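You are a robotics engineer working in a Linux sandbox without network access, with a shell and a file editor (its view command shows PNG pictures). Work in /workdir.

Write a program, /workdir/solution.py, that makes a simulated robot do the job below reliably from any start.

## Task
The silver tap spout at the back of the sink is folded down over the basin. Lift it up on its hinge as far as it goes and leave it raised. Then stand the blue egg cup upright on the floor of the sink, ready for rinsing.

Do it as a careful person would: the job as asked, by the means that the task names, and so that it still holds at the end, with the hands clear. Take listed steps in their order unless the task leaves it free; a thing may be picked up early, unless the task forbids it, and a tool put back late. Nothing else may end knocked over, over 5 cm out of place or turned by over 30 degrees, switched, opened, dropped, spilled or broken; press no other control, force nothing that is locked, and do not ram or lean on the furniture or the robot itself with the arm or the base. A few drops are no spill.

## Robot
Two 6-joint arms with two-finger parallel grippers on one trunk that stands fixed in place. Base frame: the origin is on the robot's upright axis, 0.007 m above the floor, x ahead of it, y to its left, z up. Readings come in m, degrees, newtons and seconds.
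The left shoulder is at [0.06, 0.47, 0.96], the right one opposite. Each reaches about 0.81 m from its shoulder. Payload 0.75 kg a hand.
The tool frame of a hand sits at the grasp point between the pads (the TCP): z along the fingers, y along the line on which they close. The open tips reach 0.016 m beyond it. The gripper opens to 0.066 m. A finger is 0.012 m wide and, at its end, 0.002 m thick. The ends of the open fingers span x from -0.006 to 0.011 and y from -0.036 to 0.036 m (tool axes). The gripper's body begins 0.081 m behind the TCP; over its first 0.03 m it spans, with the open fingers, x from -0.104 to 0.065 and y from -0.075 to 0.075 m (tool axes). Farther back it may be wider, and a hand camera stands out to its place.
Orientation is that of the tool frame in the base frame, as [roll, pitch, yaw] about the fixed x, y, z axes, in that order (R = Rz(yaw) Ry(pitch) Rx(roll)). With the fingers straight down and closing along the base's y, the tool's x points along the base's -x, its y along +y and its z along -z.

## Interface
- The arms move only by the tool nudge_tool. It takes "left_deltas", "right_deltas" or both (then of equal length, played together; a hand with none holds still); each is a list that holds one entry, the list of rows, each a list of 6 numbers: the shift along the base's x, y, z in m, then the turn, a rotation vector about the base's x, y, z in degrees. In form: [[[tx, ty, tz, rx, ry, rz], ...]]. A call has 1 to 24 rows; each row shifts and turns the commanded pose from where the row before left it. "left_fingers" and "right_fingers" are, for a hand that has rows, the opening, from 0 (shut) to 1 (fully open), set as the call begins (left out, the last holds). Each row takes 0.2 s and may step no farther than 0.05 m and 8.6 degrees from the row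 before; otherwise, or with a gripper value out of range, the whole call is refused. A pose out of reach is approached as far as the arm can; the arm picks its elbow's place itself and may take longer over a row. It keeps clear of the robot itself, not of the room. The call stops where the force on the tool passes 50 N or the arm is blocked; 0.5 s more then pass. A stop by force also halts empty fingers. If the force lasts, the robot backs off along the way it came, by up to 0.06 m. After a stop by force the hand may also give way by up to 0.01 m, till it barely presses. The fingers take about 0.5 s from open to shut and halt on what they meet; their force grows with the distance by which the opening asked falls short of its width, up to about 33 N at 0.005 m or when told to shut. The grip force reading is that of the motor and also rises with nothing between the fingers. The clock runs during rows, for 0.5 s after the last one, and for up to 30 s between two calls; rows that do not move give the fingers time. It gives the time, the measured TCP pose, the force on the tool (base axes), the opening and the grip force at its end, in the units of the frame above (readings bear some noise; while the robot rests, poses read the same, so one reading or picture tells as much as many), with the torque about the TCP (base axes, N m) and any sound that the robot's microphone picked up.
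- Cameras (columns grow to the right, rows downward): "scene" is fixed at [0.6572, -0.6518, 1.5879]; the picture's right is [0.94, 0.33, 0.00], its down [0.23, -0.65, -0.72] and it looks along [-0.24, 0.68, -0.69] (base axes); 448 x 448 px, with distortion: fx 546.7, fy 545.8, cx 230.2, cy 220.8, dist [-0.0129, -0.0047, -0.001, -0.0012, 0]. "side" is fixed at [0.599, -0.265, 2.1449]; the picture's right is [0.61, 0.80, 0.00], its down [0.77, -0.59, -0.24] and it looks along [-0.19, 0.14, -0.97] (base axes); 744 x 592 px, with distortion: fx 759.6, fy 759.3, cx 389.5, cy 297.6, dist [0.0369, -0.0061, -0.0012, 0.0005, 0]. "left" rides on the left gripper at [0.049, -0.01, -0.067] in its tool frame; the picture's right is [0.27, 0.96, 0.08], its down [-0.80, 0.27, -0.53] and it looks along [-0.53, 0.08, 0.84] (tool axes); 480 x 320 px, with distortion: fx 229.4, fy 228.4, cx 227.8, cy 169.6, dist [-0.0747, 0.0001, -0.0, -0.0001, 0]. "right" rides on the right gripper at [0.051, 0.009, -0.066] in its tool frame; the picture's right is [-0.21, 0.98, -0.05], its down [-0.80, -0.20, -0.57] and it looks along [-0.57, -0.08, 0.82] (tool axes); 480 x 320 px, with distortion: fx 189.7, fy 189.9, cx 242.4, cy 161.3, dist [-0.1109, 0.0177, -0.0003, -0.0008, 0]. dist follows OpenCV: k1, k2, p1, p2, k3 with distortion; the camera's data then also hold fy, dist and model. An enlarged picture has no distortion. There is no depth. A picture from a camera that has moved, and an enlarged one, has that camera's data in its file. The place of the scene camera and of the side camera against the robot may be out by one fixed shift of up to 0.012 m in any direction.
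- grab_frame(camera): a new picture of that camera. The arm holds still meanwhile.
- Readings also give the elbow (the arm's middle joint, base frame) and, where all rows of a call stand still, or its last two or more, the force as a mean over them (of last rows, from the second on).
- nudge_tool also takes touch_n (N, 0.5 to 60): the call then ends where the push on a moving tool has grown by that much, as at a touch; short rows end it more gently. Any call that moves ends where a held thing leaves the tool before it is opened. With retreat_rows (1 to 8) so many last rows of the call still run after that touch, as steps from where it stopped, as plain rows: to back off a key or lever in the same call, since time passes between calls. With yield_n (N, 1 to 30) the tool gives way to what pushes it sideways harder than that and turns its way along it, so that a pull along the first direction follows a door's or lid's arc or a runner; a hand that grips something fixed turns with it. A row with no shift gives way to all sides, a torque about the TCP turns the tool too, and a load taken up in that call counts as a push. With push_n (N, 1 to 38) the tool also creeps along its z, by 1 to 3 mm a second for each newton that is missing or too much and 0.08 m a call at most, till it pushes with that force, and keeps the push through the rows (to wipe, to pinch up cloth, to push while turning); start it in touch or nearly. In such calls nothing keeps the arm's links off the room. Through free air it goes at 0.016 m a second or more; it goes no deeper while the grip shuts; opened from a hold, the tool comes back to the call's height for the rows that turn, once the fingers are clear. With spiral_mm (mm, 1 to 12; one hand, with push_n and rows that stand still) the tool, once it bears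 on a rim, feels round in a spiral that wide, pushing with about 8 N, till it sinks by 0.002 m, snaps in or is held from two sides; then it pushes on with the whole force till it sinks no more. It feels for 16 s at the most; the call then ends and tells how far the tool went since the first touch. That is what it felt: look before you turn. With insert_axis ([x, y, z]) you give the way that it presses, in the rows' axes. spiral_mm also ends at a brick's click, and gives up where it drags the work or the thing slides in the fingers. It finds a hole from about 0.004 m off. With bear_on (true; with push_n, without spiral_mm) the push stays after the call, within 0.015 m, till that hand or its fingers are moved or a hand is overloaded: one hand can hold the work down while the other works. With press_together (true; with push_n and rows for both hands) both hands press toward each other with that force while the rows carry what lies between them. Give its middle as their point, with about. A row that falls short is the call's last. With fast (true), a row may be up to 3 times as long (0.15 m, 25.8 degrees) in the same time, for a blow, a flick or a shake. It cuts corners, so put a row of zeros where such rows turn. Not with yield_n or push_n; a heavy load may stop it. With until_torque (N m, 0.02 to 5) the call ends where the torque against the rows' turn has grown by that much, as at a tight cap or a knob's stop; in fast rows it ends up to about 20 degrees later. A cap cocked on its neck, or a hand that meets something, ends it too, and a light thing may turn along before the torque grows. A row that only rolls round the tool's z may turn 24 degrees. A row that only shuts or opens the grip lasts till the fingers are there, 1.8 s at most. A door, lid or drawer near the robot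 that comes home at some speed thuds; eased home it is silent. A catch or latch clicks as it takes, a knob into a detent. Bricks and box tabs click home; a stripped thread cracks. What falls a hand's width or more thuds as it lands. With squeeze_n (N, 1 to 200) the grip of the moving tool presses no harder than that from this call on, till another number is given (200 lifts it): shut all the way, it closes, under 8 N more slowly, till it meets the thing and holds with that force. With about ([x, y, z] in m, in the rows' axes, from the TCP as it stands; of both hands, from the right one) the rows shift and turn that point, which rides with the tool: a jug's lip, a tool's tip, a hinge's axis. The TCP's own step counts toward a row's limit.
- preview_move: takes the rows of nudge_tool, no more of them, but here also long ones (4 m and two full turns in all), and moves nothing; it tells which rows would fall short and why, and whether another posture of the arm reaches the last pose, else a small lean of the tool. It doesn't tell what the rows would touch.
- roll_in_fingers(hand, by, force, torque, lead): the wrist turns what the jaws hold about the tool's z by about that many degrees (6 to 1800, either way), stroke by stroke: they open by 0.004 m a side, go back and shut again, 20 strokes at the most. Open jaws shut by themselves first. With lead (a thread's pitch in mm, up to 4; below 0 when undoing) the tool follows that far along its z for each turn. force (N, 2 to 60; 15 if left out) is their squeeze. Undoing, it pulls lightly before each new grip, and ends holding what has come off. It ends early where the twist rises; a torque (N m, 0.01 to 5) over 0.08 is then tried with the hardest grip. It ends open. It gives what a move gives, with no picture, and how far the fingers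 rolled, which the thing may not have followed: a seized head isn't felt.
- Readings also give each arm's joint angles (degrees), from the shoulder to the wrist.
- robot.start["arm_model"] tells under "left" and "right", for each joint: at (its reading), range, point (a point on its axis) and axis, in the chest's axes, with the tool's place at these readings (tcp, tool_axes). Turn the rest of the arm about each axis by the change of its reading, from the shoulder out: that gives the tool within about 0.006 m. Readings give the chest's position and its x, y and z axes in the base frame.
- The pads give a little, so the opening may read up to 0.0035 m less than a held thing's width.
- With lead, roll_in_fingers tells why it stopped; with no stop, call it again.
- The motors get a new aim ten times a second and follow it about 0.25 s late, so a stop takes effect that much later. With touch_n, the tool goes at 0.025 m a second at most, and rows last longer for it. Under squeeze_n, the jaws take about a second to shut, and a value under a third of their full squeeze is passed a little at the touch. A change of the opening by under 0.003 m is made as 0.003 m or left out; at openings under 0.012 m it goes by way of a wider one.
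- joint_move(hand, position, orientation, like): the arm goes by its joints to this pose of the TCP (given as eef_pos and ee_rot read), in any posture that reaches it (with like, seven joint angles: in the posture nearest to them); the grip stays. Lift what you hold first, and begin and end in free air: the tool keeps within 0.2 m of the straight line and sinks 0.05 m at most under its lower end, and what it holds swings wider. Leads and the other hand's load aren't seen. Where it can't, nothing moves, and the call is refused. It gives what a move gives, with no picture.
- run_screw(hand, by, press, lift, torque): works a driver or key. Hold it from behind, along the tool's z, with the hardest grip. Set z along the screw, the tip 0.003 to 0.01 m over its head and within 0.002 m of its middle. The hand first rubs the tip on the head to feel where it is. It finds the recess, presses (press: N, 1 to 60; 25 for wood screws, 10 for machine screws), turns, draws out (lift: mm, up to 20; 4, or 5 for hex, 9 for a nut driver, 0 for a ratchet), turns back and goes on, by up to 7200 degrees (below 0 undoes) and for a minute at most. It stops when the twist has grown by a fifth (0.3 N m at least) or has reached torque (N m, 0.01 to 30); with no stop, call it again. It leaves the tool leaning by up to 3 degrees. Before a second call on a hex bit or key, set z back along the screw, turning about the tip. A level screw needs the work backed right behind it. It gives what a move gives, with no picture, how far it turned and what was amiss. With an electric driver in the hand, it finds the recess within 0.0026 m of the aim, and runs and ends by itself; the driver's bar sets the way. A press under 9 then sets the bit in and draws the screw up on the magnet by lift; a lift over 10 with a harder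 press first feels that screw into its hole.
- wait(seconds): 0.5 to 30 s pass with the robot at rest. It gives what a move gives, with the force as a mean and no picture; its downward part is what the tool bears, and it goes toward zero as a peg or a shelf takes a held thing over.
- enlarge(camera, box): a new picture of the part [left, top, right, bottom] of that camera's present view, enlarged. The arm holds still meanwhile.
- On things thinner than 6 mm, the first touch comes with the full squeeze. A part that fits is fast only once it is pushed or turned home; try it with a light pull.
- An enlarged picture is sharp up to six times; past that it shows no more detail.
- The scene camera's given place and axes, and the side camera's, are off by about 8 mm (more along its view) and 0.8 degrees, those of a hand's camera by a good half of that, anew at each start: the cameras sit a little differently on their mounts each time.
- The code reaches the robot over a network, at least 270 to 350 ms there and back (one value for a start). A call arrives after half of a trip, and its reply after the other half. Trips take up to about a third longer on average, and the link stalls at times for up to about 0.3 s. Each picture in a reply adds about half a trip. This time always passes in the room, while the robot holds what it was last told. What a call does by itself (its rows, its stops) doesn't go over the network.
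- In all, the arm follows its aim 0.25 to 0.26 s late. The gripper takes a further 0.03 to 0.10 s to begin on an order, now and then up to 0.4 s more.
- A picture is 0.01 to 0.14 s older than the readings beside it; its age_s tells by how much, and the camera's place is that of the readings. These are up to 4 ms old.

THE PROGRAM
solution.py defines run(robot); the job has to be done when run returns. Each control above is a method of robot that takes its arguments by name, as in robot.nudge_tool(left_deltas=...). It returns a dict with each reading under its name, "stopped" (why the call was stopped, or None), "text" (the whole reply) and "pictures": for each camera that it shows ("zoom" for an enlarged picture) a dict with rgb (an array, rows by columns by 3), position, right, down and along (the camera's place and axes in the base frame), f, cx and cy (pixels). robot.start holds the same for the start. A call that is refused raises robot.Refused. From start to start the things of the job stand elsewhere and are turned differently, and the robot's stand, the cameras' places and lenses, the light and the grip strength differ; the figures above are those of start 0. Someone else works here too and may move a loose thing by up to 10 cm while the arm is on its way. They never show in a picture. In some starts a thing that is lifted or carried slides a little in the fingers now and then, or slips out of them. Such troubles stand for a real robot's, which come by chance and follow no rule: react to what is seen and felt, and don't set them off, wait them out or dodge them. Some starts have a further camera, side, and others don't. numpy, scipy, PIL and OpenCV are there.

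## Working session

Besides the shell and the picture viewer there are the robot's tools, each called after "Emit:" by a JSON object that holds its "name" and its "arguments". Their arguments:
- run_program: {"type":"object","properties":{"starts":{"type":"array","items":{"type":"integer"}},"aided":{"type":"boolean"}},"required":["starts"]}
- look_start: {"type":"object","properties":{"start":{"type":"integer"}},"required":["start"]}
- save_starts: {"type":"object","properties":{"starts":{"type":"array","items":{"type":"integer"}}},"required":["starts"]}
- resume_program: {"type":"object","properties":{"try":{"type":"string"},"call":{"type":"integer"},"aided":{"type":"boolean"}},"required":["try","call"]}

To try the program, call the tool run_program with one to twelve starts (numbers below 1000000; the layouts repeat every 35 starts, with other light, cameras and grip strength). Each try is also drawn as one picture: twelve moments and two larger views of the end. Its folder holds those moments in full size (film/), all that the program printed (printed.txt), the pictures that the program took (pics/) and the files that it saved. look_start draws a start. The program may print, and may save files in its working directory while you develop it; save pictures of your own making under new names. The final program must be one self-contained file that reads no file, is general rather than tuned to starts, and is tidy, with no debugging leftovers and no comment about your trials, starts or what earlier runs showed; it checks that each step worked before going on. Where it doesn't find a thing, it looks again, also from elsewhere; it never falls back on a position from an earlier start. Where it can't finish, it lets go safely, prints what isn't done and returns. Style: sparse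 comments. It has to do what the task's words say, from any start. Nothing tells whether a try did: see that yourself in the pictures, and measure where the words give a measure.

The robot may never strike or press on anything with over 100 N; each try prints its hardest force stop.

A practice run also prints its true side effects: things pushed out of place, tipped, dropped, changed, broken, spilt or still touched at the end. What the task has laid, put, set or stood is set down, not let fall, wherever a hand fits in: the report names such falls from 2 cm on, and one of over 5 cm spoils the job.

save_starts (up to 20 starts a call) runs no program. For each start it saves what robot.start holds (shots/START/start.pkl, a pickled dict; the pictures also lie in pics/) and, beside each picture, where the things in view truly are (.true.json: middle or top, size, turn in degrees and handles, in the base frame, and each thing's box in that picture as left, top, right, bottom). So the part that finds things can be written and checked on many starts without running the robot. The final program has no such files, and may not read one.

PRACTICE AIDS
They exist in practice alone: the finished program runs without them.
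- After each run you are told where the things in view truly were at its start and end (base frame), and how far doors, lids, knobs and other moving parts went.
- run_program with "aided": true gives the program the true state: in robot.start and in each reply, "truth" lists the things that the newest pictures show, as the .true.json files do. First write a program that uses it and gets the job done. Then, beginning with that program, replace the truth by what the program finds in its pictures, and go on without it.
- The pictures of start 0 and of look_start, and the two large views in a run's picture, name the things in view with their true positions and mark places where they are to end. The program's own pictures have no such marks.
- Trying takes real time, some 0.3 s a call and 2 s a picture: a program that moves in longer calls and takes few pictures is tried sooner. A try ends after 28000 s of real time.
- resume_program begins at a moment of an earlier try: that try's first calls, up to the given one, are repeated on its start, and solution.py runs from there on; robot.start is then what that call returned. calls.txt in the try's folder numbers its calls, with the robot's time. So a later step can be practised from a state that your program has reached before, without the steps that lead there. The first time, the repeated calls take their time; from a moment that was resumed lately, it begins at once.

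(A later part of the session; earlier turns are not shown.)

```bash
cd /workdir && cat src/c_sink.py src/d_cup.py src/e_room.py
```

```text
# ---------------------------------------------------------------- the sink unit
# Its frame: origin in the middle of the basin's floor, x to the back, y to the left.

COUNTER_Z = 0.116
DRAIN = np.array([0.011, -0.005, 0.0])
SINK_SEAL = rounded_box(-0.1783, 0.1783, -0.2125, 0.2047, 0.0365, 0.120)
HOB_SEAL = rounded_box(-0.180, 0.180, 0.2816, 0.7603, 0.0326, 0.1203)
PLUG_RING = arc(DRAIN, 0.0202, 0, 2 * np.pi, 20)
LINES, LINE_TANGENTS = join([SINK_SEAL, HOB_SEAL, PLUG_RING])
LINE_WIDTHS = np.repeat([0.004, 0.003, 0.001], [len(p[0]) for p in (SINK_SEAL, HOB_SEAL, PLUG_RING)])


def line_nearness(view, spread):
    """For eight directions of the normal: how near each pixel is to a thin dark line."""
    rows, columns = np.indices(view.shade.shape, np.float32)
    maps = []
    for a in np.arange(8) * np.pi / 8:
        flanks = [cv2.remap(view.shade, columns + float(k * np.cos(a)), rows + float(k * np.sin(a)),
                            cv2.INTER_LINEAR, borderMode=cv2.BORDER_REPLICATE) for k in (-2.5, 2.5)]
        tip = np.rint(4 * np.array([-np.sin(a), np.cos(a)])).astype(int)
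        kernel = cv2.line(np.zeros((9, 9), np.float32), (4 - tip).tolist(), (4 + tip).tolist(), 1)
        dark = (np.minimum(*flanks) - view.shade > 0.08).astype(np.float32)
        off_line = cv2.filter2D(dark, -1, kernel / kernel.sum()) < 0.75
        distance = cv2.distanceTransform(off_line.astype(np.uint8), cv2.DIST_L2, 3)
        maps.append(np.exp(-0.5 * (np.minimum(distance, 99) / spread) ** 2))
    return np.stack(maps, -1)


def rank_cameras(view, cameras, spread):
    """Orders candidate camera poses by how well the seals fall on dark lines."""
    near = line_nearness(view, spread) * view.clear[..., None]
    points, tangents = LINES[::3], LINE_TANGENTS[::3]
    scores = []
    for T in np.array_split(cameras, len(cameras) // 2000 + 1):
        local = (points - T[:, None, :3, 3]) @ T[:, :3, :3]
        uv = view.pixels(local)
        d = view.pixels(local + 1e-3 * tangents @ T[:, :3, :3]) - uv
        way = np.rint(np.arctan2(d[..., 0], -d[..., 1]) * 8 / np.pi).astype(int) % 8
        ij = np.clip(np.rint(uv).astype(int), 0, view.size - 1)
        scores.append((near[ij[..., 1], ij[..., 0], way] * view.inside(uv)).sum(1))
    return cameras[np.argsort(-np.concatenate(scores))]


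def fit_camera(view, T):
    """The camera's pose against the sink, the count of points that agree, and the information."""
    def match(x, reach):
        seen = view.at(T @ twist(x))
        uv, normal = normals(seen, LINES, LINE_TANGENTS)
        offset, ok = find_dark_lines(view.shade, uv, normal, reach, LINE_WIDTHS * seen.scale(LINES))
        ok &= seen.inside(uv) & lookup(view.clear, uv)
        found = (uv + normal * offset[:, None])[ok]
        return lambda x: ((view.at(T @ twist(x)).project(LINES[ok]) - found) * normal[ok]).sum(1)

    x, agree, information = fit_edges(match, np.zeros(6), np.repeat([0.04, 0.08], 3), (10, 7, 4, 3, 2, 2))
    return T @ twist(x), agree, information


def locate_camera(view, cameras, spread):
    fits = [fit_camera(view, T) for T in rank_cameras(view, cameras, spread)[[0, 1, 3, 7, 15, 31]]]
    return max(fits, key=lambda fit: fit[1])


# ---------------------------------------------------------------- the fingers, as the hand's camera sees them

def finger_edges():
    points, tangents = join([segment([-0.0191, 0.0377, -0.035], [-0.0014, 0.033, 0.0154], 14),
                             segment([0.0001, 0.033, 0.0154], [0.0068, 0.033, 0.0154], 7),
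                             segment([0.0083, 0.0348, 0.0154], [0.0144, 0.0481, -0.015], 14),
                             segment([-0.0094, 0.0380, -0.035], [0.0023, 0.0348, -0.0021], 10),
                             segment([0.0023, 0.0348, -0.0021], [0.0052, 0.0368, -0.020], 7)])
    mirror = np.array([1, -1, 1])
    return join([(points, tangents), (points * mirror, -tangents * mirror)])


def fit_mount(views, mount):
    """The camera's pose on the tool, from pictures of the open fingers; None if they don't show."""
    points, tangents = finger_edges()
    uv, normal = normals(views[0].at(mount), points, tangents)
    sigma = np.array([0.003, 0.003, 0.006, 0.005, 0.005, 0.005])
    shifts = grid(*[np.linspace(-3.5 * s, 3.5 * s, 21) for s in sigma[:3]])
    local = apply(inv(mount), points) - shifts[:, None]
    score = -0.01 * ((shifts / sigma[:3]) ** 2).sum(1)
    for view in views:
        soft = cv2.GaussianBlur(view.shade, (0, 0), 1.5)
        slope = np.stack(np.gradient(soft)[::-1], -1)
        slope /= norm(slope, axis=-1, keepdims=True) + 0.03
        score += ((lookup(slope, view.pixels(local)) * normal).sum(-1).clip(0) ** 3).sum(1) / len(views)

    def match(x, reach):
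        found = []
        for view in views:
            uv, normal = normals(view.at(mount @ twist(x)), points, tangents)
            offset, ok = find_steps(np.exp(view.shade / 2), uv, normal, reach, 0.5)
            ok &= view.inside(uv)
            found.append((view, ok, (uv + normal * offset[:, None])[ok], normal[ok]))
        return lambda x: np.concatenate([((view.at(mount @ twist(x)).project(points[ok]) - uv) * normal).sum(1)
                                         for view, ok, uv, normal in found])

    x, agree, _ = fit_edges(match, np.r_[shifts[score.argmax()], 0, 0, 0], sigma, (4, 3, 2, 2), np.zeros(6))
    return mount @ twist(x) if agree > 0.45 * len(points) * len(views) else None


def clear_of_fingers(view, mount, opening):
    outline = np.array([[-0.003, -0.001, 0.017], [0.010, -0.001, 0.017], [0.010, 0.003, 0.017],
                        [0.016, 0.016, -0.015], [0.024, 0.040, -0.045], [-0.030, 0.045, -0.070],
                        [-0.034, 0.006, -0.075], [0.020, 0.006, -0.060]])
    dense = np.concatenate([np.linspace(a, b, 6) for a, b in itertools.combinations(outline, 2)])
    covered = np.zeros(view.shade.shape, np.uint8)
    for side in (1, -1):
        uv = view.at(mount).project((dense + opening / 2 * Y) * [1, side, 1])
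        cv2.fillConvexPoly(covered, cv2.convexHull(np.rint(uv).astype(np.int32)), 1)
    return covered == 0


# ---------------------------------------------------------------- the egg cup
# Its frame: origin on the axis at half height, z toward the mouth. Shapes are in radii and heights.

def rings(*radius_height):
    return np.concatenate([arc((h - 0.5) * Z, r, 0, 2 * np.pi, 40)[0] for r, h in radius_height])


BOWL = rings((0.56, 0.46), (0.78, 0.53), (0.91, 0.61), (0.97, 0.72), (0.99, 0.85), (1.0, 0.98), (0.97, 1.0))
FOOT = rings((0.84, 0.0), (0.87, 0.02), (0.85, 0.06), (0.60, 0.16))
STEM = rings((0.52, 0.16), (0.42, 0.46))
MOUTH = rings((0.93, 0.995))


class Cup:
    def __init__(self, T, radius=0.025, height=0.062):
        self.T, self.radius, self.height = T, radius, height
        self.centre, self.axis = T[:3, 3], T[:3, 2]
        self.foot = self.centre - self.axis * height / 2
        self.lean = np.arccos(np.clip(self.axis[2], -1, 1))

    def at(self, T):
        return Cup(T, self.radius, self.height)

    def points(self, shape):
        return apply(self.T, shape * [self.radius, self.radius, self.height])

    def shows_mouth(self, view):
        return (view.T[:3, 3] - self.centre) @ self.axis > self.height * 0.6

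    def draw(self, view, corner, shape):
        """The pixels of a window that should be blue."""
        image = np.zeros(shape, np.uint8)
        for part in (FOOT, STEM, BOWL, MOUTH)[:3 + int(self.shows_mouth(view))]:
            uv = np.rint((view.project(self.points(part)) - corner) * 16).astype(np.int32)
            cv2.fillConvexPoly(image, cv2.convexHull(uv), int(part is not MOUTH), shift=4)
        return image > 0

    def outline(self, view):
        """Short chords, in the cup's own units, that have blue on one side only."""
        hulls = []
        for part in (BOWL, FOOT, STEM):
            uv = view.project(self.points(part)).astype(np.float32)
            order = cv2.convexHull(uv, clockwise=True, returnPoints=False)[:, 0]
            hulls.append((part[order], uv[order]))
        chords = [(MOUTH, np.roll(MOUTH, -1, 0))] if self.shows_mouth(view) else []
        for corners, uv in hulls[:2]:
            free = [all(cv2.pointPolygonTest(other, middle.tolist(), True) < -1.5
                        for _, other in hulls if other is not uv) for middle in (uv + np.roll(uv, -1, 0)) / 2]
            chords.append((corners[free], np.roll(corners, -1, 0)[free]))
        return join(chords)


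def fit_cup(views, cup, shift, lean, size):
    """Fits the cup's outline; shift, lean and size tell how far each may be off. Also gives the misfit's share."""
    def changed(x):
        return Cup(pose(cup.centre + x[:3], cup.T[:3, :3] @ turn([x[3], x[4], 0])),
                   cup.radius + x[5], cup.height + x[6])

    def match(x, reach):
        now, found = changed(x), []
        for view in views:
            a, b = now.outline(view)
            uv, normal = normals(view, now.points((a + b) / 2), unit(now.points(b) - now.points(a)))
            offset, ok = find_steps(view.blueness, uv, normal, reach, 5)
            ok &= view.inside(uv) & lookup(view.clear, uv + 2 * normal) & lookup(view.clear, uv - 2 * normal)
            found.append((view, (a + b)[ok] / 2, (uv + normal * offset[:, None])[ok], normal[ok]))
        return lambda x: np.concatenate([((view.project(changed(x).points(own)) - uv) * normal).sum(1)
                                         for view, own, uv, normal in found])

    sigma = np.r_[np.broadcast_to(shift, 3), lean, lean, size * cup.radius, size * cup.height]
    far = np.clip(0.007 * max(view.scale(cup.centre) for view in views), 3, 16)
    x, _, _ = fit_edges(match, np.zeros(7), sigma, np.r_[far, np.geomspace(far, 2.5, 6)])
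    return changed(x)


def overlap(view, cup):
    """How well the blue around the cup's place matches its shape (0 to 1), and the share of it that is in sight."""
    uv = view.project(cup.points(np.vstack([BOWL, FOOT])))
    pad = 0.2 * np.ptp(uv, axis=0).max()
    low, high = np.clip([uv.min(0) - pad, uv.max(0) + pad], 0, view.size).astype(int)
    if (high - low).min() < 4:
        return 0.0
    window = np.s_[low[1]:high[1], low[0]:high[0]]
    blue, clear = view.blue[window], view.clear[window]
    drawn = cup.draw(view, low, blue.shape)
    return (drawn & blue & clear).sum() / max(((drawn | blue) & clear).sum(), 1)


# ---------------------------------------------------------------- room to move

HINGE = np.array([0.217, -0.0314, 0.141])
SPOUT_LENGTH, SPOUT_RADIUS, SPOUT_TRAVEL = 0.155, 0.012, 52 * DEG
COUNTER_FRONT, COUNTER_BACK, COUNTER_END = -0.218, 0.285, -0.28
BASIN_WALL = np.array([[-1, 0], [0.012, 0], [0.034, 0.018], [0.053, 0.10], [0.072, 0.122], [3, 0.122]])
BOXES = np.array([[[-0.220, -1.2, 0.0], [-0.196, -0.28, 1.5]],        # locker door
                  [[-0.252, -0.34, 0.22], [-0.22, -0.30, 0.30]],      # its latch
                  [[-0.055, 0.285, 0.0], [0.150, 0.745, 0.152]],      # pan support
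                  [[0.190, -0.13, 0.0], [0.245, 0.16, 0.168]],        # tap body and valve
                  [[0.100, 0.100, 0.17], [0.225, 0.166, 0.245]],      # hand shower
                  [[0.000, -0.02, 0.0], [0.022, 0.005, 0.024]],       # ring of the plug
                  [[0.285, -1.2, 0.0], [1.0, 1.5, 1.5]]])             # back wall


def along_spout(angle, distance):
    return HINGE + np.multiply.outer(distance, [-np.cos(angle), 0, np.sin(angle)])


def off_basin_floor(points):
    q = np.abs(points[..., :2] - [0, -0.004]) - [0.090, 0.113]
    return norm(np.maximum(q, 0), axis=-1) + np.minimum(q.max(-1), 0)


def distance_to_segment(points, a, b):
    t = np.clip((points - a) @ (b - a) / ((b - a) @ (b - a)), 0, 1)
    return norm(points - a - t[..., None] * (b - a), axis=-1)


def distance_to_furniture(points):
    section = np.stack([off_basin_floor(points), points[..., 2]], -1)
    top = np.min([distance_to_segment(section, a, b) for a, b in zip(BASIN_WALL, BASIN_WALL[1:])], 0)
    top *= np.sign(section[..., 1] - np.interp(section[..., 0], *BASIN_WALL.T))
    nearest = np.maximum(top, COUNTER_FRONT - points[..., 0])
    for low, high in BOXES:
        q = np.maximum(low - points, points - high)
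        nearest = np.minimum(nearest, norm(np.maximum(q, 0), axis=-1) + np.minimum(q.max(-1), 0))
    return nearest


# ---------------------------------------------------------------- the arms

UPPER_ARM, UPPER_BEND, FOREARM, HAND_LENGTH, FULL_OPENING = 0.30585, 0.19595, 0.30, 0.1998, 0.066
TOOL_ON_WRIST = turn(Y * np.pi / 2)


def about(axis, angle):
    angle = np.asarray(angle, float)
    return turn(np.outer(angle, axis)).reshape(angle.shape + (3, 3))


def tool_axes(heading, tilt):
    """Fingers down, then tilted toward the heading; they close on a level line."""
    return about(Z, heading) @ about(Y, np.pi - np.asarray(tilt))


class Linkage:
    def __init__(self, shoulder):
        self.shoulder = np.asarray(shoulder, float)

    def elbow(self, q):
        return self.shoulder + about(Z, q[..., 0]) @ about(Y, q[..., 1] + UPPER_BEND) @ Z * UPPER_ARM

    def forearm(self, q):
        return about(Z, q[..., 0]) @ about(Y, q[..., 1] + q[..., 2] - np.pi / 2)

    def tool(self, q):
        forearm = self.forearm(q)
        axes = forearm @ about(X, q[..., 3]) @ about(Y, q[..., 4]) @ about(X, q[..., 5]) @ TOOL_ON_WRIST
        return pose(self.elbow(q) + FOREARM * forearm @ X + HAND_LENGTH * axes @ Z, axes)

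    def wrist(self, T):
        return T[..., :3, 3] - HAND_LENGTH * T[..., :3, 2]

    def joints(self, T):
        x, y, z = np.moveaxis(self.wrist(T) - self.shoulder, -1, 0)
        span = np.clip(np.sqrt(x * x + y * y + z * z), 0.05, UPPER_ARM + FOREARM - 1e-6)
        rise = np.arccos((UPPER_ARM ** 2 + span ** 2 - FOREARM ** 2) / (2 * UPPER_ARM * span))
        fold = np.arccos((span ** 2 - UPPER_ARM ** 2 - FOREARM ** 2) / (2 * UPPER_ARM * FOREARM))
        q = np.stack([np.arctan2(y, x), np.arctan2(np.hypot(x, y), z) - rise - UPPER_BEND, fold + UPPER_BEND], -1)
        W = np.swapaxes(self.forearm(q), -1, -2) @ T[..., :3, :3] @ TOOL_ON_WRIST.T
        return np.concatenate([q, np.stack([np.arctan2(W[..., 1, 0], -W[..., 2, 0]),
                                            np.arccos(np.clip(W[..., 0, 0], -1, 1)),
                                            np.arctan2(W[..., 0, 1], W[..., 0, 2])], -1)], -1)

    def ease(self, T):
        """1 or more well within reach and joint ranges, 0 at their edge or at a straight wrist."""
        q = self.joints(T) / DEG
        return np.min([(0.600 - norm(self.wrist(T) - self.shoulder, axis=-1)) / 0.025, (66 - q[..., 1]) / 8,
                       (q[..., 4] - 10) / 16, (123 - q[..., 4]) / 8,
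                       (168 - np.abs(q[..., 3])) / 20, (168 - np.abs(q[..., 5])) / 20], 0)

    def balls(self, T, opening):
        """Centres and radii of balls that cover fingers, hand and arm, in that order."""
        finger = np.array([[0.003, 0.002, 0.010, 0.007], [0.001, 0.007, -0.006, 0.012], [0, 0.012, -0.026, 0.019],
                           [-0.002, 0.019, -0.055, 0.027], [-0.002, 0.016, -0.088, 0.030]])
        finger[:, 1] += opening / 2
        body = [[0.053, 0.012, -0.072, 0.018], [0.053, -0.012, -0.072, 0.018], [-0.080, 0, -0.115, 0.036],
                [-0.040, 0, -0.115, 0.025], [0, 0, -0.125, 0.040], [0, 0, -0.165, 0.035]]
        hand = np.vstack([finger, finger * [1, -1, 1, 1], body])
        on_hand = hand[:, :3] @ np.swapaxes(T[..., :3, :3], -1, -2) + T[..., None, :3, 3]
        elbow = self.elbow(self.joints(T))
        links = [np.linspace(self.wrist(T), elbow, 9, axis=-2), np.linspace(elbow, self.shoulder, 7, axis=-2)]
        return np.concatenate([on_hand, *links], -2), np.r_[hand[:, 3], np.full(16, 0.04)]
```

```bash
cd /workdir && cat lib0.py core.py an3.py an5.py explore_common.py solution.py
```

```text
import pickle, json, glob, numpy as np, cv2
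def load(s):
    return pickle.load(open(f'/workdir/shots/{s}/start.pkl','rb'))
def truth(s):
    T={}
    for f in glob.glob(f'/workdir/shots/{s}/pics/*.true.json'):
        for t in json.load(open(f))['things']:
            T[t['name']]=t
    return T
def sheet(ims, cols, path, labels=None, size=None):
    if size: ims=[cv2.resize(i,size,interpolation=cv2.INTER_AREA if size[0]<i.shape[1] else cv2.INTER_CUBIC) for i in ims]
    h=max(i.shape[0] for i in ims); w=max(i.shape[1] for i in ims)
    rows=(len(ims)+cols-1)//cols
    S=np.zeros((rows*h,cols*w,3),np.uint8)
    for n,i in enumerate(ims):
        i=np.ascontiguousarray(i).copy()
        if labels is not None: cv2.putText(i,str(labels[n]),(4,16),0,0.55,(255,255,0),1,cv2.LINE_AA)
        S[n//cols*h:n//cols*h+i.shape[0],n%cols*w:n%cols*w+i.shape[1]]=i
    cv2.imwrite(path,S[...,::-1])
def Rz(a):
    c,s=np.cos(a),np.sin(a); return np.array([[c,-s,0],[s,c,0],[0,0,1.]])
def proj(pic,P):
    P=np.asarray(P,float)
    R=np.array([pic['right'],pic['down'],pic['along']])
    q=(P-np.array(pic['position']))@R.T
    x=q[...,0]/q[...,2];y=q[...,1]/q[...,2]
    k1,k2,p1,p2,k3=pic.get('dist',[0]*5)
    r2=x*x+y*y;k=1+k1*r2+k2*r2*r2+k3*r2**3
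    xd=x*k+2*p1*x*y+p2*(r2+2*x*x);yd=y*k+p1*(r2+2*y*y)+2*p2*x*y
    return np.stack([pic['f']*xd+pic['cx'],pic.get('fy',pic['f'])*yd+pic['cy']],-1)
def topview(pic,pose,z,xr=(-0.3,0.32),yr=(-0.35,0.45),res=0.0005):
    xs=np.arange(xr[1],xr[0],-res);ys=np.arange(yr[1],yr[0],-res)
    X,Y=np.meshgrid(xs,ys,indexing='ij')
    P=np.stack([X,Y,np.full_like(X,z)],-1)@Rz(pose[3]).T+pose[:3]
    uv=proj(pic,P).astype(np.float32)
    return cv2.remap(pic['rgb'],uv[...,0],uv[...,1],cv2.INTER_CUBIC)
def grid(im,xr=(-0.3,0.32),yr=(-0.35,0.45),res=0.0005,step=0.05):
    im=im.copy()
    for x in np.arange(np.ceil(xr[0]/step)*step,xr[1],step):
        r=int(round((xr[1]-x)/res)); 
        if r<im.shape[0]: im[r,::4]=(255,0,0); cv2.putText(im,'%.2f'%x,(0,r),0,0.45,(255,255,0))
    for y in np.arange(np.ceil(yr[0]/step)*step,yr[1],step):
        c=int(round((yr[1]-y)/res)); 
        if c<im.shape[1]: im[::4,c]=(255,0,0); cv2.putText(im,'%.2f'%y,(c,12),0,0.45,(255,0,0))
    return im
from scipy.spatial.transform import Rotation as Rot
def intool(pic,d,side):
    R=Rot.from_euler('xyz',d[side+'_ee_rot'],degrees=True).as_matrix().T
    q=dict(pic);q['position']=R@(pic['position']-np.array(d[side+'_eef_pos']))
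    for k in('right','down','along'): q[k]=R@pic[k]
    return q
np.set_printoptions(precision=4,suppress=True,linewidth=200)
import glob
for _f in sorted(glob.glob('/workdir/src/*.py')): exec(compile(open(_f).read(),_f,'exec'))
from core import *
import lib0,pickle,sys,time
poses=np.load('poses.npy')
def cal(s,cam):
    v=View(lib0.load(s)['pictures'][cam]);S=pose(poses[s,:3],turn(Z*poses[s,3]))
    a=np.arange(-2,2.1,.5)*DEG
    T,n,I=locate_camera(v,inv(S)@v.T@twist(grid([0],[0],[0],a,a,[0])),3)
    return v.at(T)
def ball(im,v,p,r,c=(255,0,0),k=1):
    p=np.array(p);u=(v.project(p)+.5)*k-.5;d=((p-v.T[:3,3])@v.T[:3,2]);cv2.circle(im,tuple(int(round(x*16)) for x in u),int(r*v.focal[0]/d*16*k),c,1,cv2.LINE_AA,4)
def line(im,v,a,b,c=(255,0,0),k=1):
    u=(v.project(np.linspace(a,b,20))+.5)*k-.5;cv2.polylines(im,[np.rint(u).astype(np.int32)],False,c,1,cv2.LINE_AA)
g=lambda i:(255*(i/255.)**.6).astype(np.uint8)
if __name__=='__main__':
  ims=[]
  for run,s,cam in (('004',5,'scene'),('005',3,'scene'),('005',12,'scene'),('005',3,'side')):
    L=pickle.load(open(f'runs/{run}_start{s}/log.pkl','rb'))
    v=View([r for t,l,r in L if t==cam+'_tap'][0]['pictures']['zoom']).at(cal(s,cam).T);im=g(v.rgb)
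    ball(im,v,[.067,-.0314,.141],.0115);ball(im,v,[.13,-.0314,.141],.0135);ball(im,v,[.19,-.0314,.141],.016)
    ball(im,v,[.217,-.02,.141],.021,(0,255,0));ball(im,v,[.217,-.09,.141],.021,(0,255,0));ball(im,v,[.135,.133,.215],.032,(0,255,0))
    ims.append(cv2.resize(im,(448,448)))
  for s,cam in ((10,'scene'),(5,'scene'),(31,'scene'),(4,'side')):
    v=cal(s,cam);im=g(v.rgb)
    for x in (-.218,-.198): line(im,v,[x,-.28,.116],[x,-.28,.6])
    line(im,v,[-.218,-.28,.116],[-.218,.8,.116]);line(im,v,[.285,-.28,.116],[.285,.8,.116]);line(im,v,[.285,-.28,.116],[-.218,-.28,.116])
    ball(im,v,[-.235,-.32,.24],.02,(0,255,0))
    for b in (rounded_box(-.146,.146,-.172,.164,.055,.105),rounded_box(-.11,.11,-.135,.135,.03,0)):
        for u in v.project(b[0][::2]): cv2.circle(im,tuple(int(round(x)) for x in u),1,(255,255,0),-1)
    ims.append(im[:448,-448:] if cam=='scene' else im[:448,200:648])
  lib0.sheet(ims,4,'v/a.png')
from core import *
import lib0,time
poses=np.load('poses.npy')
LK={'right':Linkage([.06,-.47,.96]),'left':Linkage([.06,.47,.96])}
def marg(side,S,T,op,parts=False):
    lk=LK[side];c,r=lk.balls(S@T,op);d=(distance_to_furniture(apply(inv(S),c))-r).min(-1)
    return (lk.ease(S@T),d) if parts else np.minimum(lk.ease(S@T),d/.025)
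for s in range(35):
    S=pose(poses[s,:3],turn(Z*poses[s,3]));cup=apply(inv(S),lib0.truth(s)['egg cup']['centre'])
    t=np.arange(20,76,5)
    o=f'{s} tap'
    for a in (0,60):
        m=marg('right',S,pose(along_spout(a*DEG,.13),tool_axes(0*t,t*DEG)),.066);o+=f' {t[m>.5].min() if (m>.5).any() else 0}-{t[m>.5].max() if (m>.5).any() else 0}({m.max():.1f})'
    spots=grid(np.arange(-.07,.075,.02),np.arange(-.09,.095,.02),[.047]);spots=spots[norm((spots-DRAIN)[:,:2],axis=1)>.065];spots=spots[(spots[:,0]<-.02)|(spots[:,1]>.03)]
    for side in LK:
        best=[]
        for tilt in range(0,61,5):
            h=np.arange(-120,121,10)*DEG;R=tool_axes(h,tilt*DEG)
            mp=np.minimum(marg(side,S,pose(cup+.016*Z,R),.066),marg(side,S,pose(cup+.07*Z,R),.066))
            mq=marg(side,S,pose(spots[:,None],R),.066);i,j=np.unravel_index(mq.argmax(),mq.shape)
            best.append((min(mp.max(),mq.max()),tilt,h[mp.argmax()]/DEG,h[j]/DEG,*spots[i,:2]))
        b=max(best);o+=f' | {side} {b[0]:.2f} t{b[1]} h{b[2]:.0f},{b[3]:.0f} ({b[4]:.2f},{b[5]:.2f})'
    print(o)
import numpy as np, pickle, time
from scipy.spatial.transform import Rotation as Rot
np.set_printoptions(precision=4,suppress=True,linewidth=200)
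def Rz(a):
    c,s=np.cos(a),np.sin(a); return np.array([[c,-s,0],[s,c,0],[0,0,1.]])
def proj(pic,P):
    P=np.asarray(P,float)
    R=np.array([pic['right'],pic['down'],pic['along']])
    q=(P-np.array(pic['position']))@R.T
    return np.stack([pic['f']*q[...,0]/q[...,2]+pic['cx'],pic['f']*q[...,1]/q[...,2]+pic['cy']],-1)
def toolR(heading,tilt):
    return Rz(np.radians(heading))@Rot.from_euler('y',-tilt,degrees=True).as_matrix()@np.diag([-1.,1,-1])
class Arm:
    def __init__(s,robot,side):
        s.r=robot;s.side=side;s.last=robot.start;s.p,s.R=s.meas();s.log=[]
    def meas(s):
        return np.array(s.last[s.side+'_eef_pos']),Rot.from_euler('xyz',s.last[s.side+'_ee_rot'],degrees=True).as_matrix()
    def go(s,p,R=None,step=0.03,turn=6,hold=0,**kw):
        R=s.R if R is None else R
        d=np.array(p)-s.p;w=Rot.from_matrix(R@s.R.T).as_rotvec(degrees=True)
        n=int(max(1,np.ceil(np.linalg.norm(d)/step),np.ceil(np.linalg.norm(w)/turn)))
        rows=[[*map(float,d/n),*map(float,w/n)]]*n+[[0.]*6]*hold
        if 'fingers' in kw: kw[s.side+'_fingers']=kw.pop('fingers')
        for i in range(0,len(rows),24):
            s.last=s.r.nudge_tool(**{s.side+'_deltas':[rows[i:i+24]]},**kw)
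        s.p=np.array(p,float);s.R=R
        m,Rm=s.meas()
        print('t',s.last['clock'],'cmd',s.p,'err',(m-s.p)*1000,Rot.from_matrix(Rm@R.T).as_rotvec(degrees=True).round(1),'F',s.last[s.side+'_ft_force'],'w',s.last[s.side+'_grip_width'],s.last[s.side+'_grasp_force'],'q',s.last[s.side+'_joint angles'],s.last['stopped'],list(s.last.get('pictures',{})))
        return s.last
    def snap(s,tag,cam=None):
        r=s.r.grab_frame(camera=cam or s.side); s.log.append((tag,{k:v for k,v in s.last.items() if k!='pictures'},r)); return r
def sinkpose(truth):
    T={t['name']:t for t in (truth['things'] if isinstance(truth,dict) else truth)}
    return np.array(T['sink']['top']),T['sink']['yaw']+90,T
SH={'left':np.array([.06,.47,.96]),'right':np.array([.06,-.47,.96])}
UP=np.hypot(.05955,.3);BEND=np.arctan2(.05955,.3);FORE=.3;HAND=.1998
M0=np.array([[0,0,1.],[0,1,0],[-1,0,0]])
def Ry(a):
    c,s=np.cos(a),np.sin(a); return np.array([[c,0,s],[0,1,0],[-s,0,c]])
def Rx(a):
    c,s=np.cos(a),np.sin(a); return np.array([[1,0,0],[0,c,-s],[0,s,c]])
def fk(side,q):
    A=Rz(q[0]);el=SH[side]+A@Ry(q[1]+BEND)@[0,0,UP];F=A@Ry(q[1]+q[2]-np.pi/2);w=el+F@[FORE,0,0]
    R=F@Rx(q[3])@Ry(q[4])@Rx(q[5])@M0
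    return w+HAND*R[:,2],R
def ik(side,p,R):
    w=p-HAND*R[:,2]-SH[side];d=np.linalg.norm(w)
    if d>UP+FORE-1e-4: return None
    q0=np.arctan2(w[1],w[0]);a=np.arccos((UP**2+d*d-FORE**2)/(2*UP*d));b=np.arccos((UP**2+FORE**2-d*d)/(2*UP*FORE))
    q1=np.arctan2(np.hypot(*w[:2]),w[2])-a-BEND;q2=np.pi-b+BEND
    W=(Rz(q0)@Ry(q1+q2-np.pi/2)).T@R@M0.T
    return np.array([q0,q1,q2,np.arctan2(W[1,0],-W[2,0]),np.arccos(np.clip(W[0,0],-1,1)),np.arctan2(W[0,1],W[0,2])])
def goq(a,q,hold=0,speed=1.,**kw):
    q0=ik(a.side,a.p,a.R);p1,R1=fk(a.side,q)
    n=int(max(1,np.ceil(np.linalg.norm(p1-a.p)/.025/speed),np.ceil(abs(q-q0).max()/np.radians(5)/speed)))
    rows=[];p,R=a.p,a.R
    for t in np.arange(1,n+1)/n:
        p2,R2=fk(a.side,q0+(q-q0)*t);rows.append([*map(float,p2-p),*map(float,Rot.from_matrix(R2@R.T).as_rotvec(degrees=True))]);p,R=p2,R2
    rows+=[[0.]*6]*hold
    for i in range(0,len(rows),24): a.last=a.r.nudge_tool(**{a.side+'_deltas':[rows[i:i+24]]},**kw)
    a.p,a.R=p,R
    qm=ik(a.side,*a.meas())
    ex={k:v for k,v in a.last.items() if not k.startswith(('left_','right_','chest','truth','text','pict','clock','right joints','left joints')) and v is not None}
    print(a.side[0],'q',np.degrees(q).round(1),'dq',np.degrees(q-q0).round(1),'lag',np.degrees(q-qm).round(2),a.last[a.side+'_ft_force'],ex or '')
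    a.log.append(('move',q,qm))
import numpy as np, pickle, time
from scipy.spatial.transform import Rotation as Rot
np.set_printoptions(precision=4,suppress=True,linewidth=200)
def Rz(a):
    c,s=np.cos(a),np.sin(a); return np.array([[c,-s,0],[s,c,0],[0,0,1.]])
def proj(pic,P):
    P=np.asarray(P,float)
    R=np.array([pic['right'],pic['down'],pic['along']])
    q=(P-np.array(pic['position']))@R.T
    return np.stack([pic['f']*q[...,0]/q[...,2]+pic['cx'],pic['f']*q[...,1]/q[...,2]+pic['cy']],-1)
def toolR(heading,tilt):
    return Rz(np.radians(heading))@Rot.from_euler('y',-tilt,degrees=True).as_matrix()@np.diag([-1.,1,-1])
class Arm:
    def __init__(s,robot,side):
        s.r=robot;s.side=side;s.last=robot.start;s.p,s.R=s.meas();s.log=[]
    def meas(s):
        return np.array(s.last[s.side+'_eef_pos']),Rot.from_euler('xyz',s.last[s.side+'_ee_rot'],degrees=True).as_matrix()
    def go(s,p,R=None,step=0.03,turn=6,hold=0,**kw):
        R=s.R if R is None else R
        d=np.array(p)-s.p;w=Rot.from_matrix(R@s.R.T).as_rotvec(degrees=True)
        n=int(max(1,np.ceil(np.linalg.norm(d)/step),np.ceil(np.linalg.norm(w)/turn)))
        rows=[[*map(float,d/n),*map(float,w/n)]]*n+[[0.]*6]*hold
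        if 'fingers' in kw: kw[s.side+'_fingers']=kw.pop('fingers')
        for i in range(0,len(rows),24):
            s.last=s.r.nudge_tool(**{s.side+'_deltas':[rows[i:i+24]]},**kw)
        s.p=np.array(p,float);s.R=R
        m,Rm=s.meas()
        print('t',s.last['clock'],'cmd',s.p,'err',(m-s.p)*1000,Rot.from_matrix(Rm@R.T).as_rotvec(degrees=True).round(1),'F',s.last[s.side+'_ft_force'],'w',s.last[s.side+'_grip_width'],s.last[s.side+'_grasp_force'],'q',s.last[s.side+'_joint angles'],s.last['stopped'],list(s.last.get('pictures',{})))
        return s.last
    def snap(s,tag,cam=None):
        r=s.r.grab_frame(camera=cam or s.side); s.log.append((tag,{k:v for k,v in s.last.items() if k!='pictures'},r)); return r
def sinkpose(truth):
    T={t['name']:t for t in (truth['things'] if isinstance(truth,dict) else truth)}
    return np.array(T['sink']['top']),T['sink']['yaw']+90,T
SH={'left':np.array([.06,.47,.96]),'right':np.array([.06,-.47,.96])}
UP=np.hypot(.05955,.3);BEND=np.arctan2(.05955,.3);FORE=.3;HAND=.1998
M0=np.array([[0,0,1.],[0,1,0],[-1,0,0]])
def Ry(a):
    c,s=np.cos(a),np.sin(a); return np.array([[c,0,s],[0,1,0],[-s,0,c]])
def Rx(a):
    c,s=np.cos(a),np.sin(a); return np.array([[1,0,0],[0,c,-s],[0,s,c]])
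def fk(side,q):
    A=Rz(q[0]);el=SH[side]+A@Ry(q[1]+BEND)@[0,0,UP];F=A@Ry(q[1]+q[2]-np.pi/2);w=el+F@[FORE,0,0]
    R=F@Rx(q[3])@Ry(q[4])@Rx(q[5])@M0
    return w+HAND*R[:,2],R
def ik(side,p,R):
    w=p-HAND*R[:,2]-SH[side];d=np.linalg.norm(w)
    if d>UP+FORE-1e-4: return None
    q0=np.arctan2(w[1],w[0]);a=np.arccos((UP**2+d*d-FORE**2)/(2*UP*d));b=np.arccos((UP**2+FORE**2-d*d)/(2*UP*FORE))
    q1=np.arctan2(np.hypot(*w[:2]),w[2])-a-BEND;q2=np.pi-b+BEND
    W=(Rz(q0)@Ry(q1+q2-np.pi/2)).T@R@M0.T
    return np.array([q0,q1,q2,np.arctan2(W[1,0],-W[2,0]),np.arccos(np.clip(W[0,0],-1,1)),np.arctan2(W[0,1],W[0,2])])
def goq(a,q,hold=0,speed=1.,**kw):
    q0=ik(a.side,a.p,a.R);p1,R1=fk(a.side,q)
    n=int(max(1,np.ceil(np.linalg.norm(p1-a.p)/.025/speed),np.ceil(abs(q-q0).max()/np.radians(5)/speed)))
    rows=[];p,R=a.p,a.R
    for t in np.arange(1,n+1)/n:
        p2,R2=fk(a.side,q0+(q-q0)*t);rows.append([*map(float,p2-p),*map(float,Rot.from_matrix(R2@R.T).as_rotvec(degrees=True))]);p,R=p2,R2
    rows+=[[0.]*6]*hold
    for i in range(0,len(rows),24): a.last=a.r.nudge_tool(**{a.side+'_deltas':[rows[i:i+24]]},**kw)
    a.p,a.R=p,R
    qm=ik(a.side,*a.meas())
    ex={k:v for k,v in a.last.items() if not k.startswith(('left_','right_','chest','truth','text','pict','clock','right joints','left joints')) and v is not None}
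    print(a.side[0],'q',np.degrees(q).round(1),'dq',np.degrees(q-q0).round(1),'lag',np.degrees(q-qm).round(2),a.last[a.side+'_ft_force'],ex or '')
    a.log.append(('move',q,qm))
def run(robot):
    o,yaw,T=sinkpose(robot.start['truth'])
    W=lambda p:o+Rz(np.radians(yaw))@np.array(p)
    a=Arm(robot,'right');l=Arm(robot,'left')
    print(np.degrees(ik('right',a.p,a.R)),robot.start['right_joint angles'],np.degrees(ik('left',l.p,l.R)),robot.start['left_joint angles'])
    a.log.append(('start',robot.start,None))
    for cam in ('scene','side'):
        if cam not in robot.start['pictures']: continue
        pic=robot.start['pictures'][cam]
        for nm,c,h in (('tap',W([.15,-.04,.14]),.12),('cup',np.array(T['egg cup']['centre']),.06),('sink',W([0,0.03,.11]),.3)):
            u=proj(pic,c);r=h*pic['f']/np.linalg.norm(c-pic['position'])
            H,Wd=pic['rgb'].shape[:2]
            box=[int(max(0,u[0]-r)),int(max(0,u[1]-r)),int(min(Wd,u[0]+r)),int(min(H,u[1]+r))]
            z=robot.enlarge(camera=cam,box=box); a.log.append((cam+'_'+nm,None,z))
    goq(l,ik('left',np.array([0.33,0.42,1.12]),toolR(0,0)))
    rng=np.random.default_rng(1);n=0
    while n<26:
        p=rng.uniform([-.22,-.06,.22],[-.04,.12,.36]);h=rng.uniform(-10,70);t=rng.uniform(-20,30)
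        q=ik('right',W(p),toolR(h+yaw,t))
        if q is None or q[2]<np.radians(35) or not np.radians(25)<q[4]<np.radians(120): continue
        goq(a,q,hold=2);a.snap('pose');n+=1
    q=ik('right',W([-.1,0,.28]),toolR(30,25));goq(a,q)
    for d in [.4]*8+[-.4]*14+[.4]*8:
        q=q+np.radians(d);goq(a,q)
    for k in range(3): goq(a,q)
    pickle.dump(a.log,open('log.pkl','wb'))
```

View /workdir/start0/pics/000_scene.png

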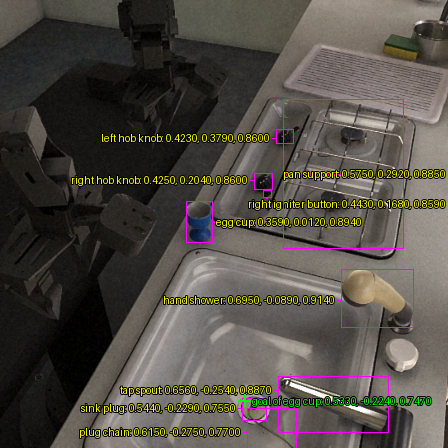

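View /workdir/start0/pics/000_side.png

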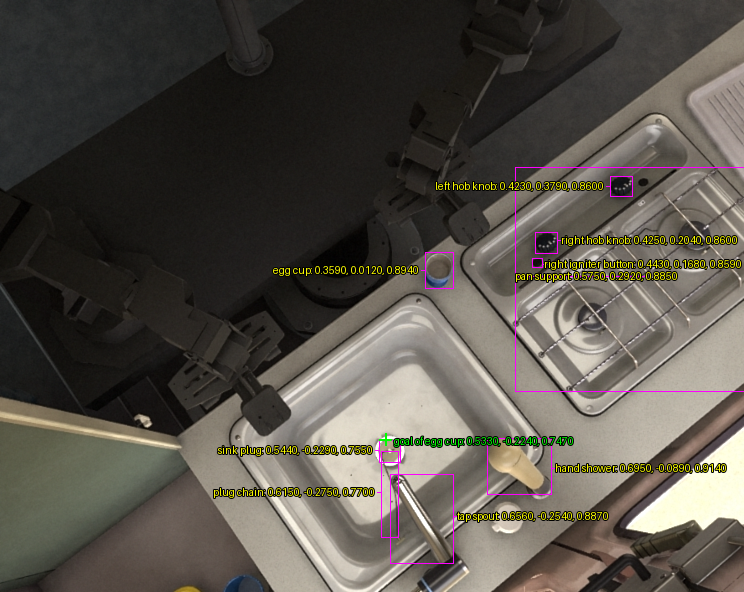

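```bash
cd /workdir && cat an2.py an4.py | head -80; ls runs runs/005_start0 shots/0 shots/0/pics; cat shots/0/pics/*scene.true.json | head -120
```

```text
from core import *
import lib0,pickle,sys,time
def readT(d,side): return pose(d[side+'_eef_pos'],Rotation.from_euler('xyz',d[side+'_ee_rot'],degrees=True).as_matrix())
F={(s,c):x for s,c,x in pickle.load(open('fingers.pkl','rb'))[1]}
ims=[]
for s in (0,3,12):
    L=pickle.load(open(f'runs/005_start{s}/log.pkl','rb'))
    snaps=[(L[0][1],View(L[0][1]['pictures']['right']))]+[(l,View(r['pictures']['right'])) for t,l,r in L if t=='pose']
    print(s,F[s,'right'][:3]*1e3)
    for k,(l,v) in enumerate(snaps[:8]):
        m0=inv(readT(l,'right'))@v.T
        m=fit_mount([v],m0)
        print('  ',m0[:3,3]*1e3,None if m is None else ((m-m0)[:3,3]*1e3).round(1),l['right_grip_width'])
        if m is not None and k in (0,1,2) and s!=3:
            im=cv2.resize((255*(v.rgb/255.)**.6).astype(np.uint8),None,fx=2,fy=2,interpolation=cv2.INTER_CUBIC)
            for u in v.at(m).project(finger_edges()[0]): cv2.circle(im,tuple(int(round(x*2+.5)) for x in u),1,(255,0,0),-1)
            ims.append(im[150:550,180:780])
lib0.sheet(ims,3,'v/a.png')
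from core import *
import lib0,pickle
O=pickle.load(open('an1.pkl','rb'))
for D in O:
    rows=[]
    for d in D:
        cam=d['Tr']@d['mount'];sd=np.sqrt(np.diag(inv(d['I'])))
        if cam[2,2]<-.8 and d['n']>70:
            rows.append([d['n'],*((d['Tt']-d['Tr'])[:3,3]*1e3),*(d['Tr'][:3,:3].T@turn_between(d['Tr'],d['Tt'])/DEG),*(turn_between(d['Tr'],d['Tt'])/DEG)])
    rows=np.array(rows);print(len(rows),rows.mean(0).round(1),rows.std(0).round(1))
for j in range(6):
  for sg in(-1,1):
    out=[]
    for D in O:
        A=np.array([[ (d['qc']-d['qm'])[j]/DEG,np.hypot(*(d['Tr'][:2,3]-.1*d['Tr'][:2,2]-[.06,-.47]))] for d in D[1:] if (d['qm']-d['qprev'])[j]*sg>2*DEG])
        c=np.polyfit(A[:,1]-.5,A[:,0],1);out.append(f'{c[1]:.2f} slope {c[0]:.1f} sd {np.std(A[:,0]-np.polyval(c,A[:,1]-.5)):.2f}')
    print(j,sg,out)
runs:
003_start10
004_start5
005_start0
005_start12
005_start3

runs/005_start0:
calls.txt
film
film.png
log.pkl
pics
printed.txt
solution.py

shots/0:
pics
start.pkl

shots/0/pics:
000_left.json
000_left.png
000_left.true.json
000_right.json
000_right.png
000_right.true.json
000_scene.json
000_scene.png
000_scene.true.json
000_side.json
000_side.png
000_side.true.json
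{"time_s": 0.0, "things": [{"name": "tap spout", "centre": [0.656, -0.254, 0.887], "handles": [[0.65, -0.254, 0.887]], "moves": "turns", "axis": [0.01, -1.0, 0.0], "pivot": [0.75, -0.277, 0.888], "now": 52.0, "shut_open": [0.0, 52.0], "box": [278, 376, 388, 432]}, {"name": "egg cup", "centre": [0.359, 0.012, 0.894], "size": [0.048, 0.048, 0.063], "yaw": 178.0, "tilt": 0, "foot_top_z": [0.863, 0.925], "box": [186, 201, 212, 242]}, {"name": "sink", "top": [0.533, -0.224, 0.747], "size": [0.27, 0.22], "yaw": -89.0}, {"name": "right igniter button", "centre": [0.443, 0.168, 0.859], "handles": [[0.442, 0.168, 0.861]], "moves": "slides", "axis": [0.53, 0.0, -0.85], "now": -0.0, "shut_open": [0.0, 0.003], "box": [263, 190, 271, 197]}, {"name": "right hob knob", "centre": [0.425, 0.204, 0.86], "handles": [[0.424, 0.204, 0.861]], "moves": "turns", "axis": [-0.53, 0.0, 0.85], "pivot": [0.431, 0.204, 0.849], "now": 0.0, "shut_open": [0.0, 150.0], "box": [254, 173, 272, 189]}, {"name": "sink plug", "centre": [0.544, -0.229, 0.755], "size": [0.039, 0.039, 0.031], "yaw": -114.0, "tilt": 0, "foot_top_z": [0.74, 0.771], "box": [242, 398, 266, 420]}, {"name": "pan support", "centre": [0.575, 0.292, 0.885], "size": [0.455, 0.2, 0.026], "yaw": -89.0, "tilt": 0, "foot_top_z": [0.872, 0.898], "box": [283, 99, 403, 248]}, {"name": "plug chain", "centre": [0.615, -0.275, 0.77], "corners": [[0.664, -0.303, 0.839], [0.54, -0.238, 0.761], [0.539, -0.242, 0.757], [0.664, -0.303, 0.836]], "top_z": 0.839, "box": [247, 408, 296, 451]}, {"name": "hand shower", "centre": [0.695, -0.089, 0.914], "size": [0.066, 0.118, 0.15], "yaw": -90.0, "tilt": 1, "foot_top_z": [0.838, 0.991], "box": [341, 269, 413, 327]}, {"name": "left hob knob", "centre": [0.423, 0.379, 0.86], "handles": [[0.422, 0.379, 0.861]], "moves":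 "turns", "axis": [-0.53, 0.0, 0.85], "pivot": [0.43, 0.379, 0.849], "now": 0.0, "shut_open": [0.0, 150.0], "box": [276, 129, 293, 143]}]}
```

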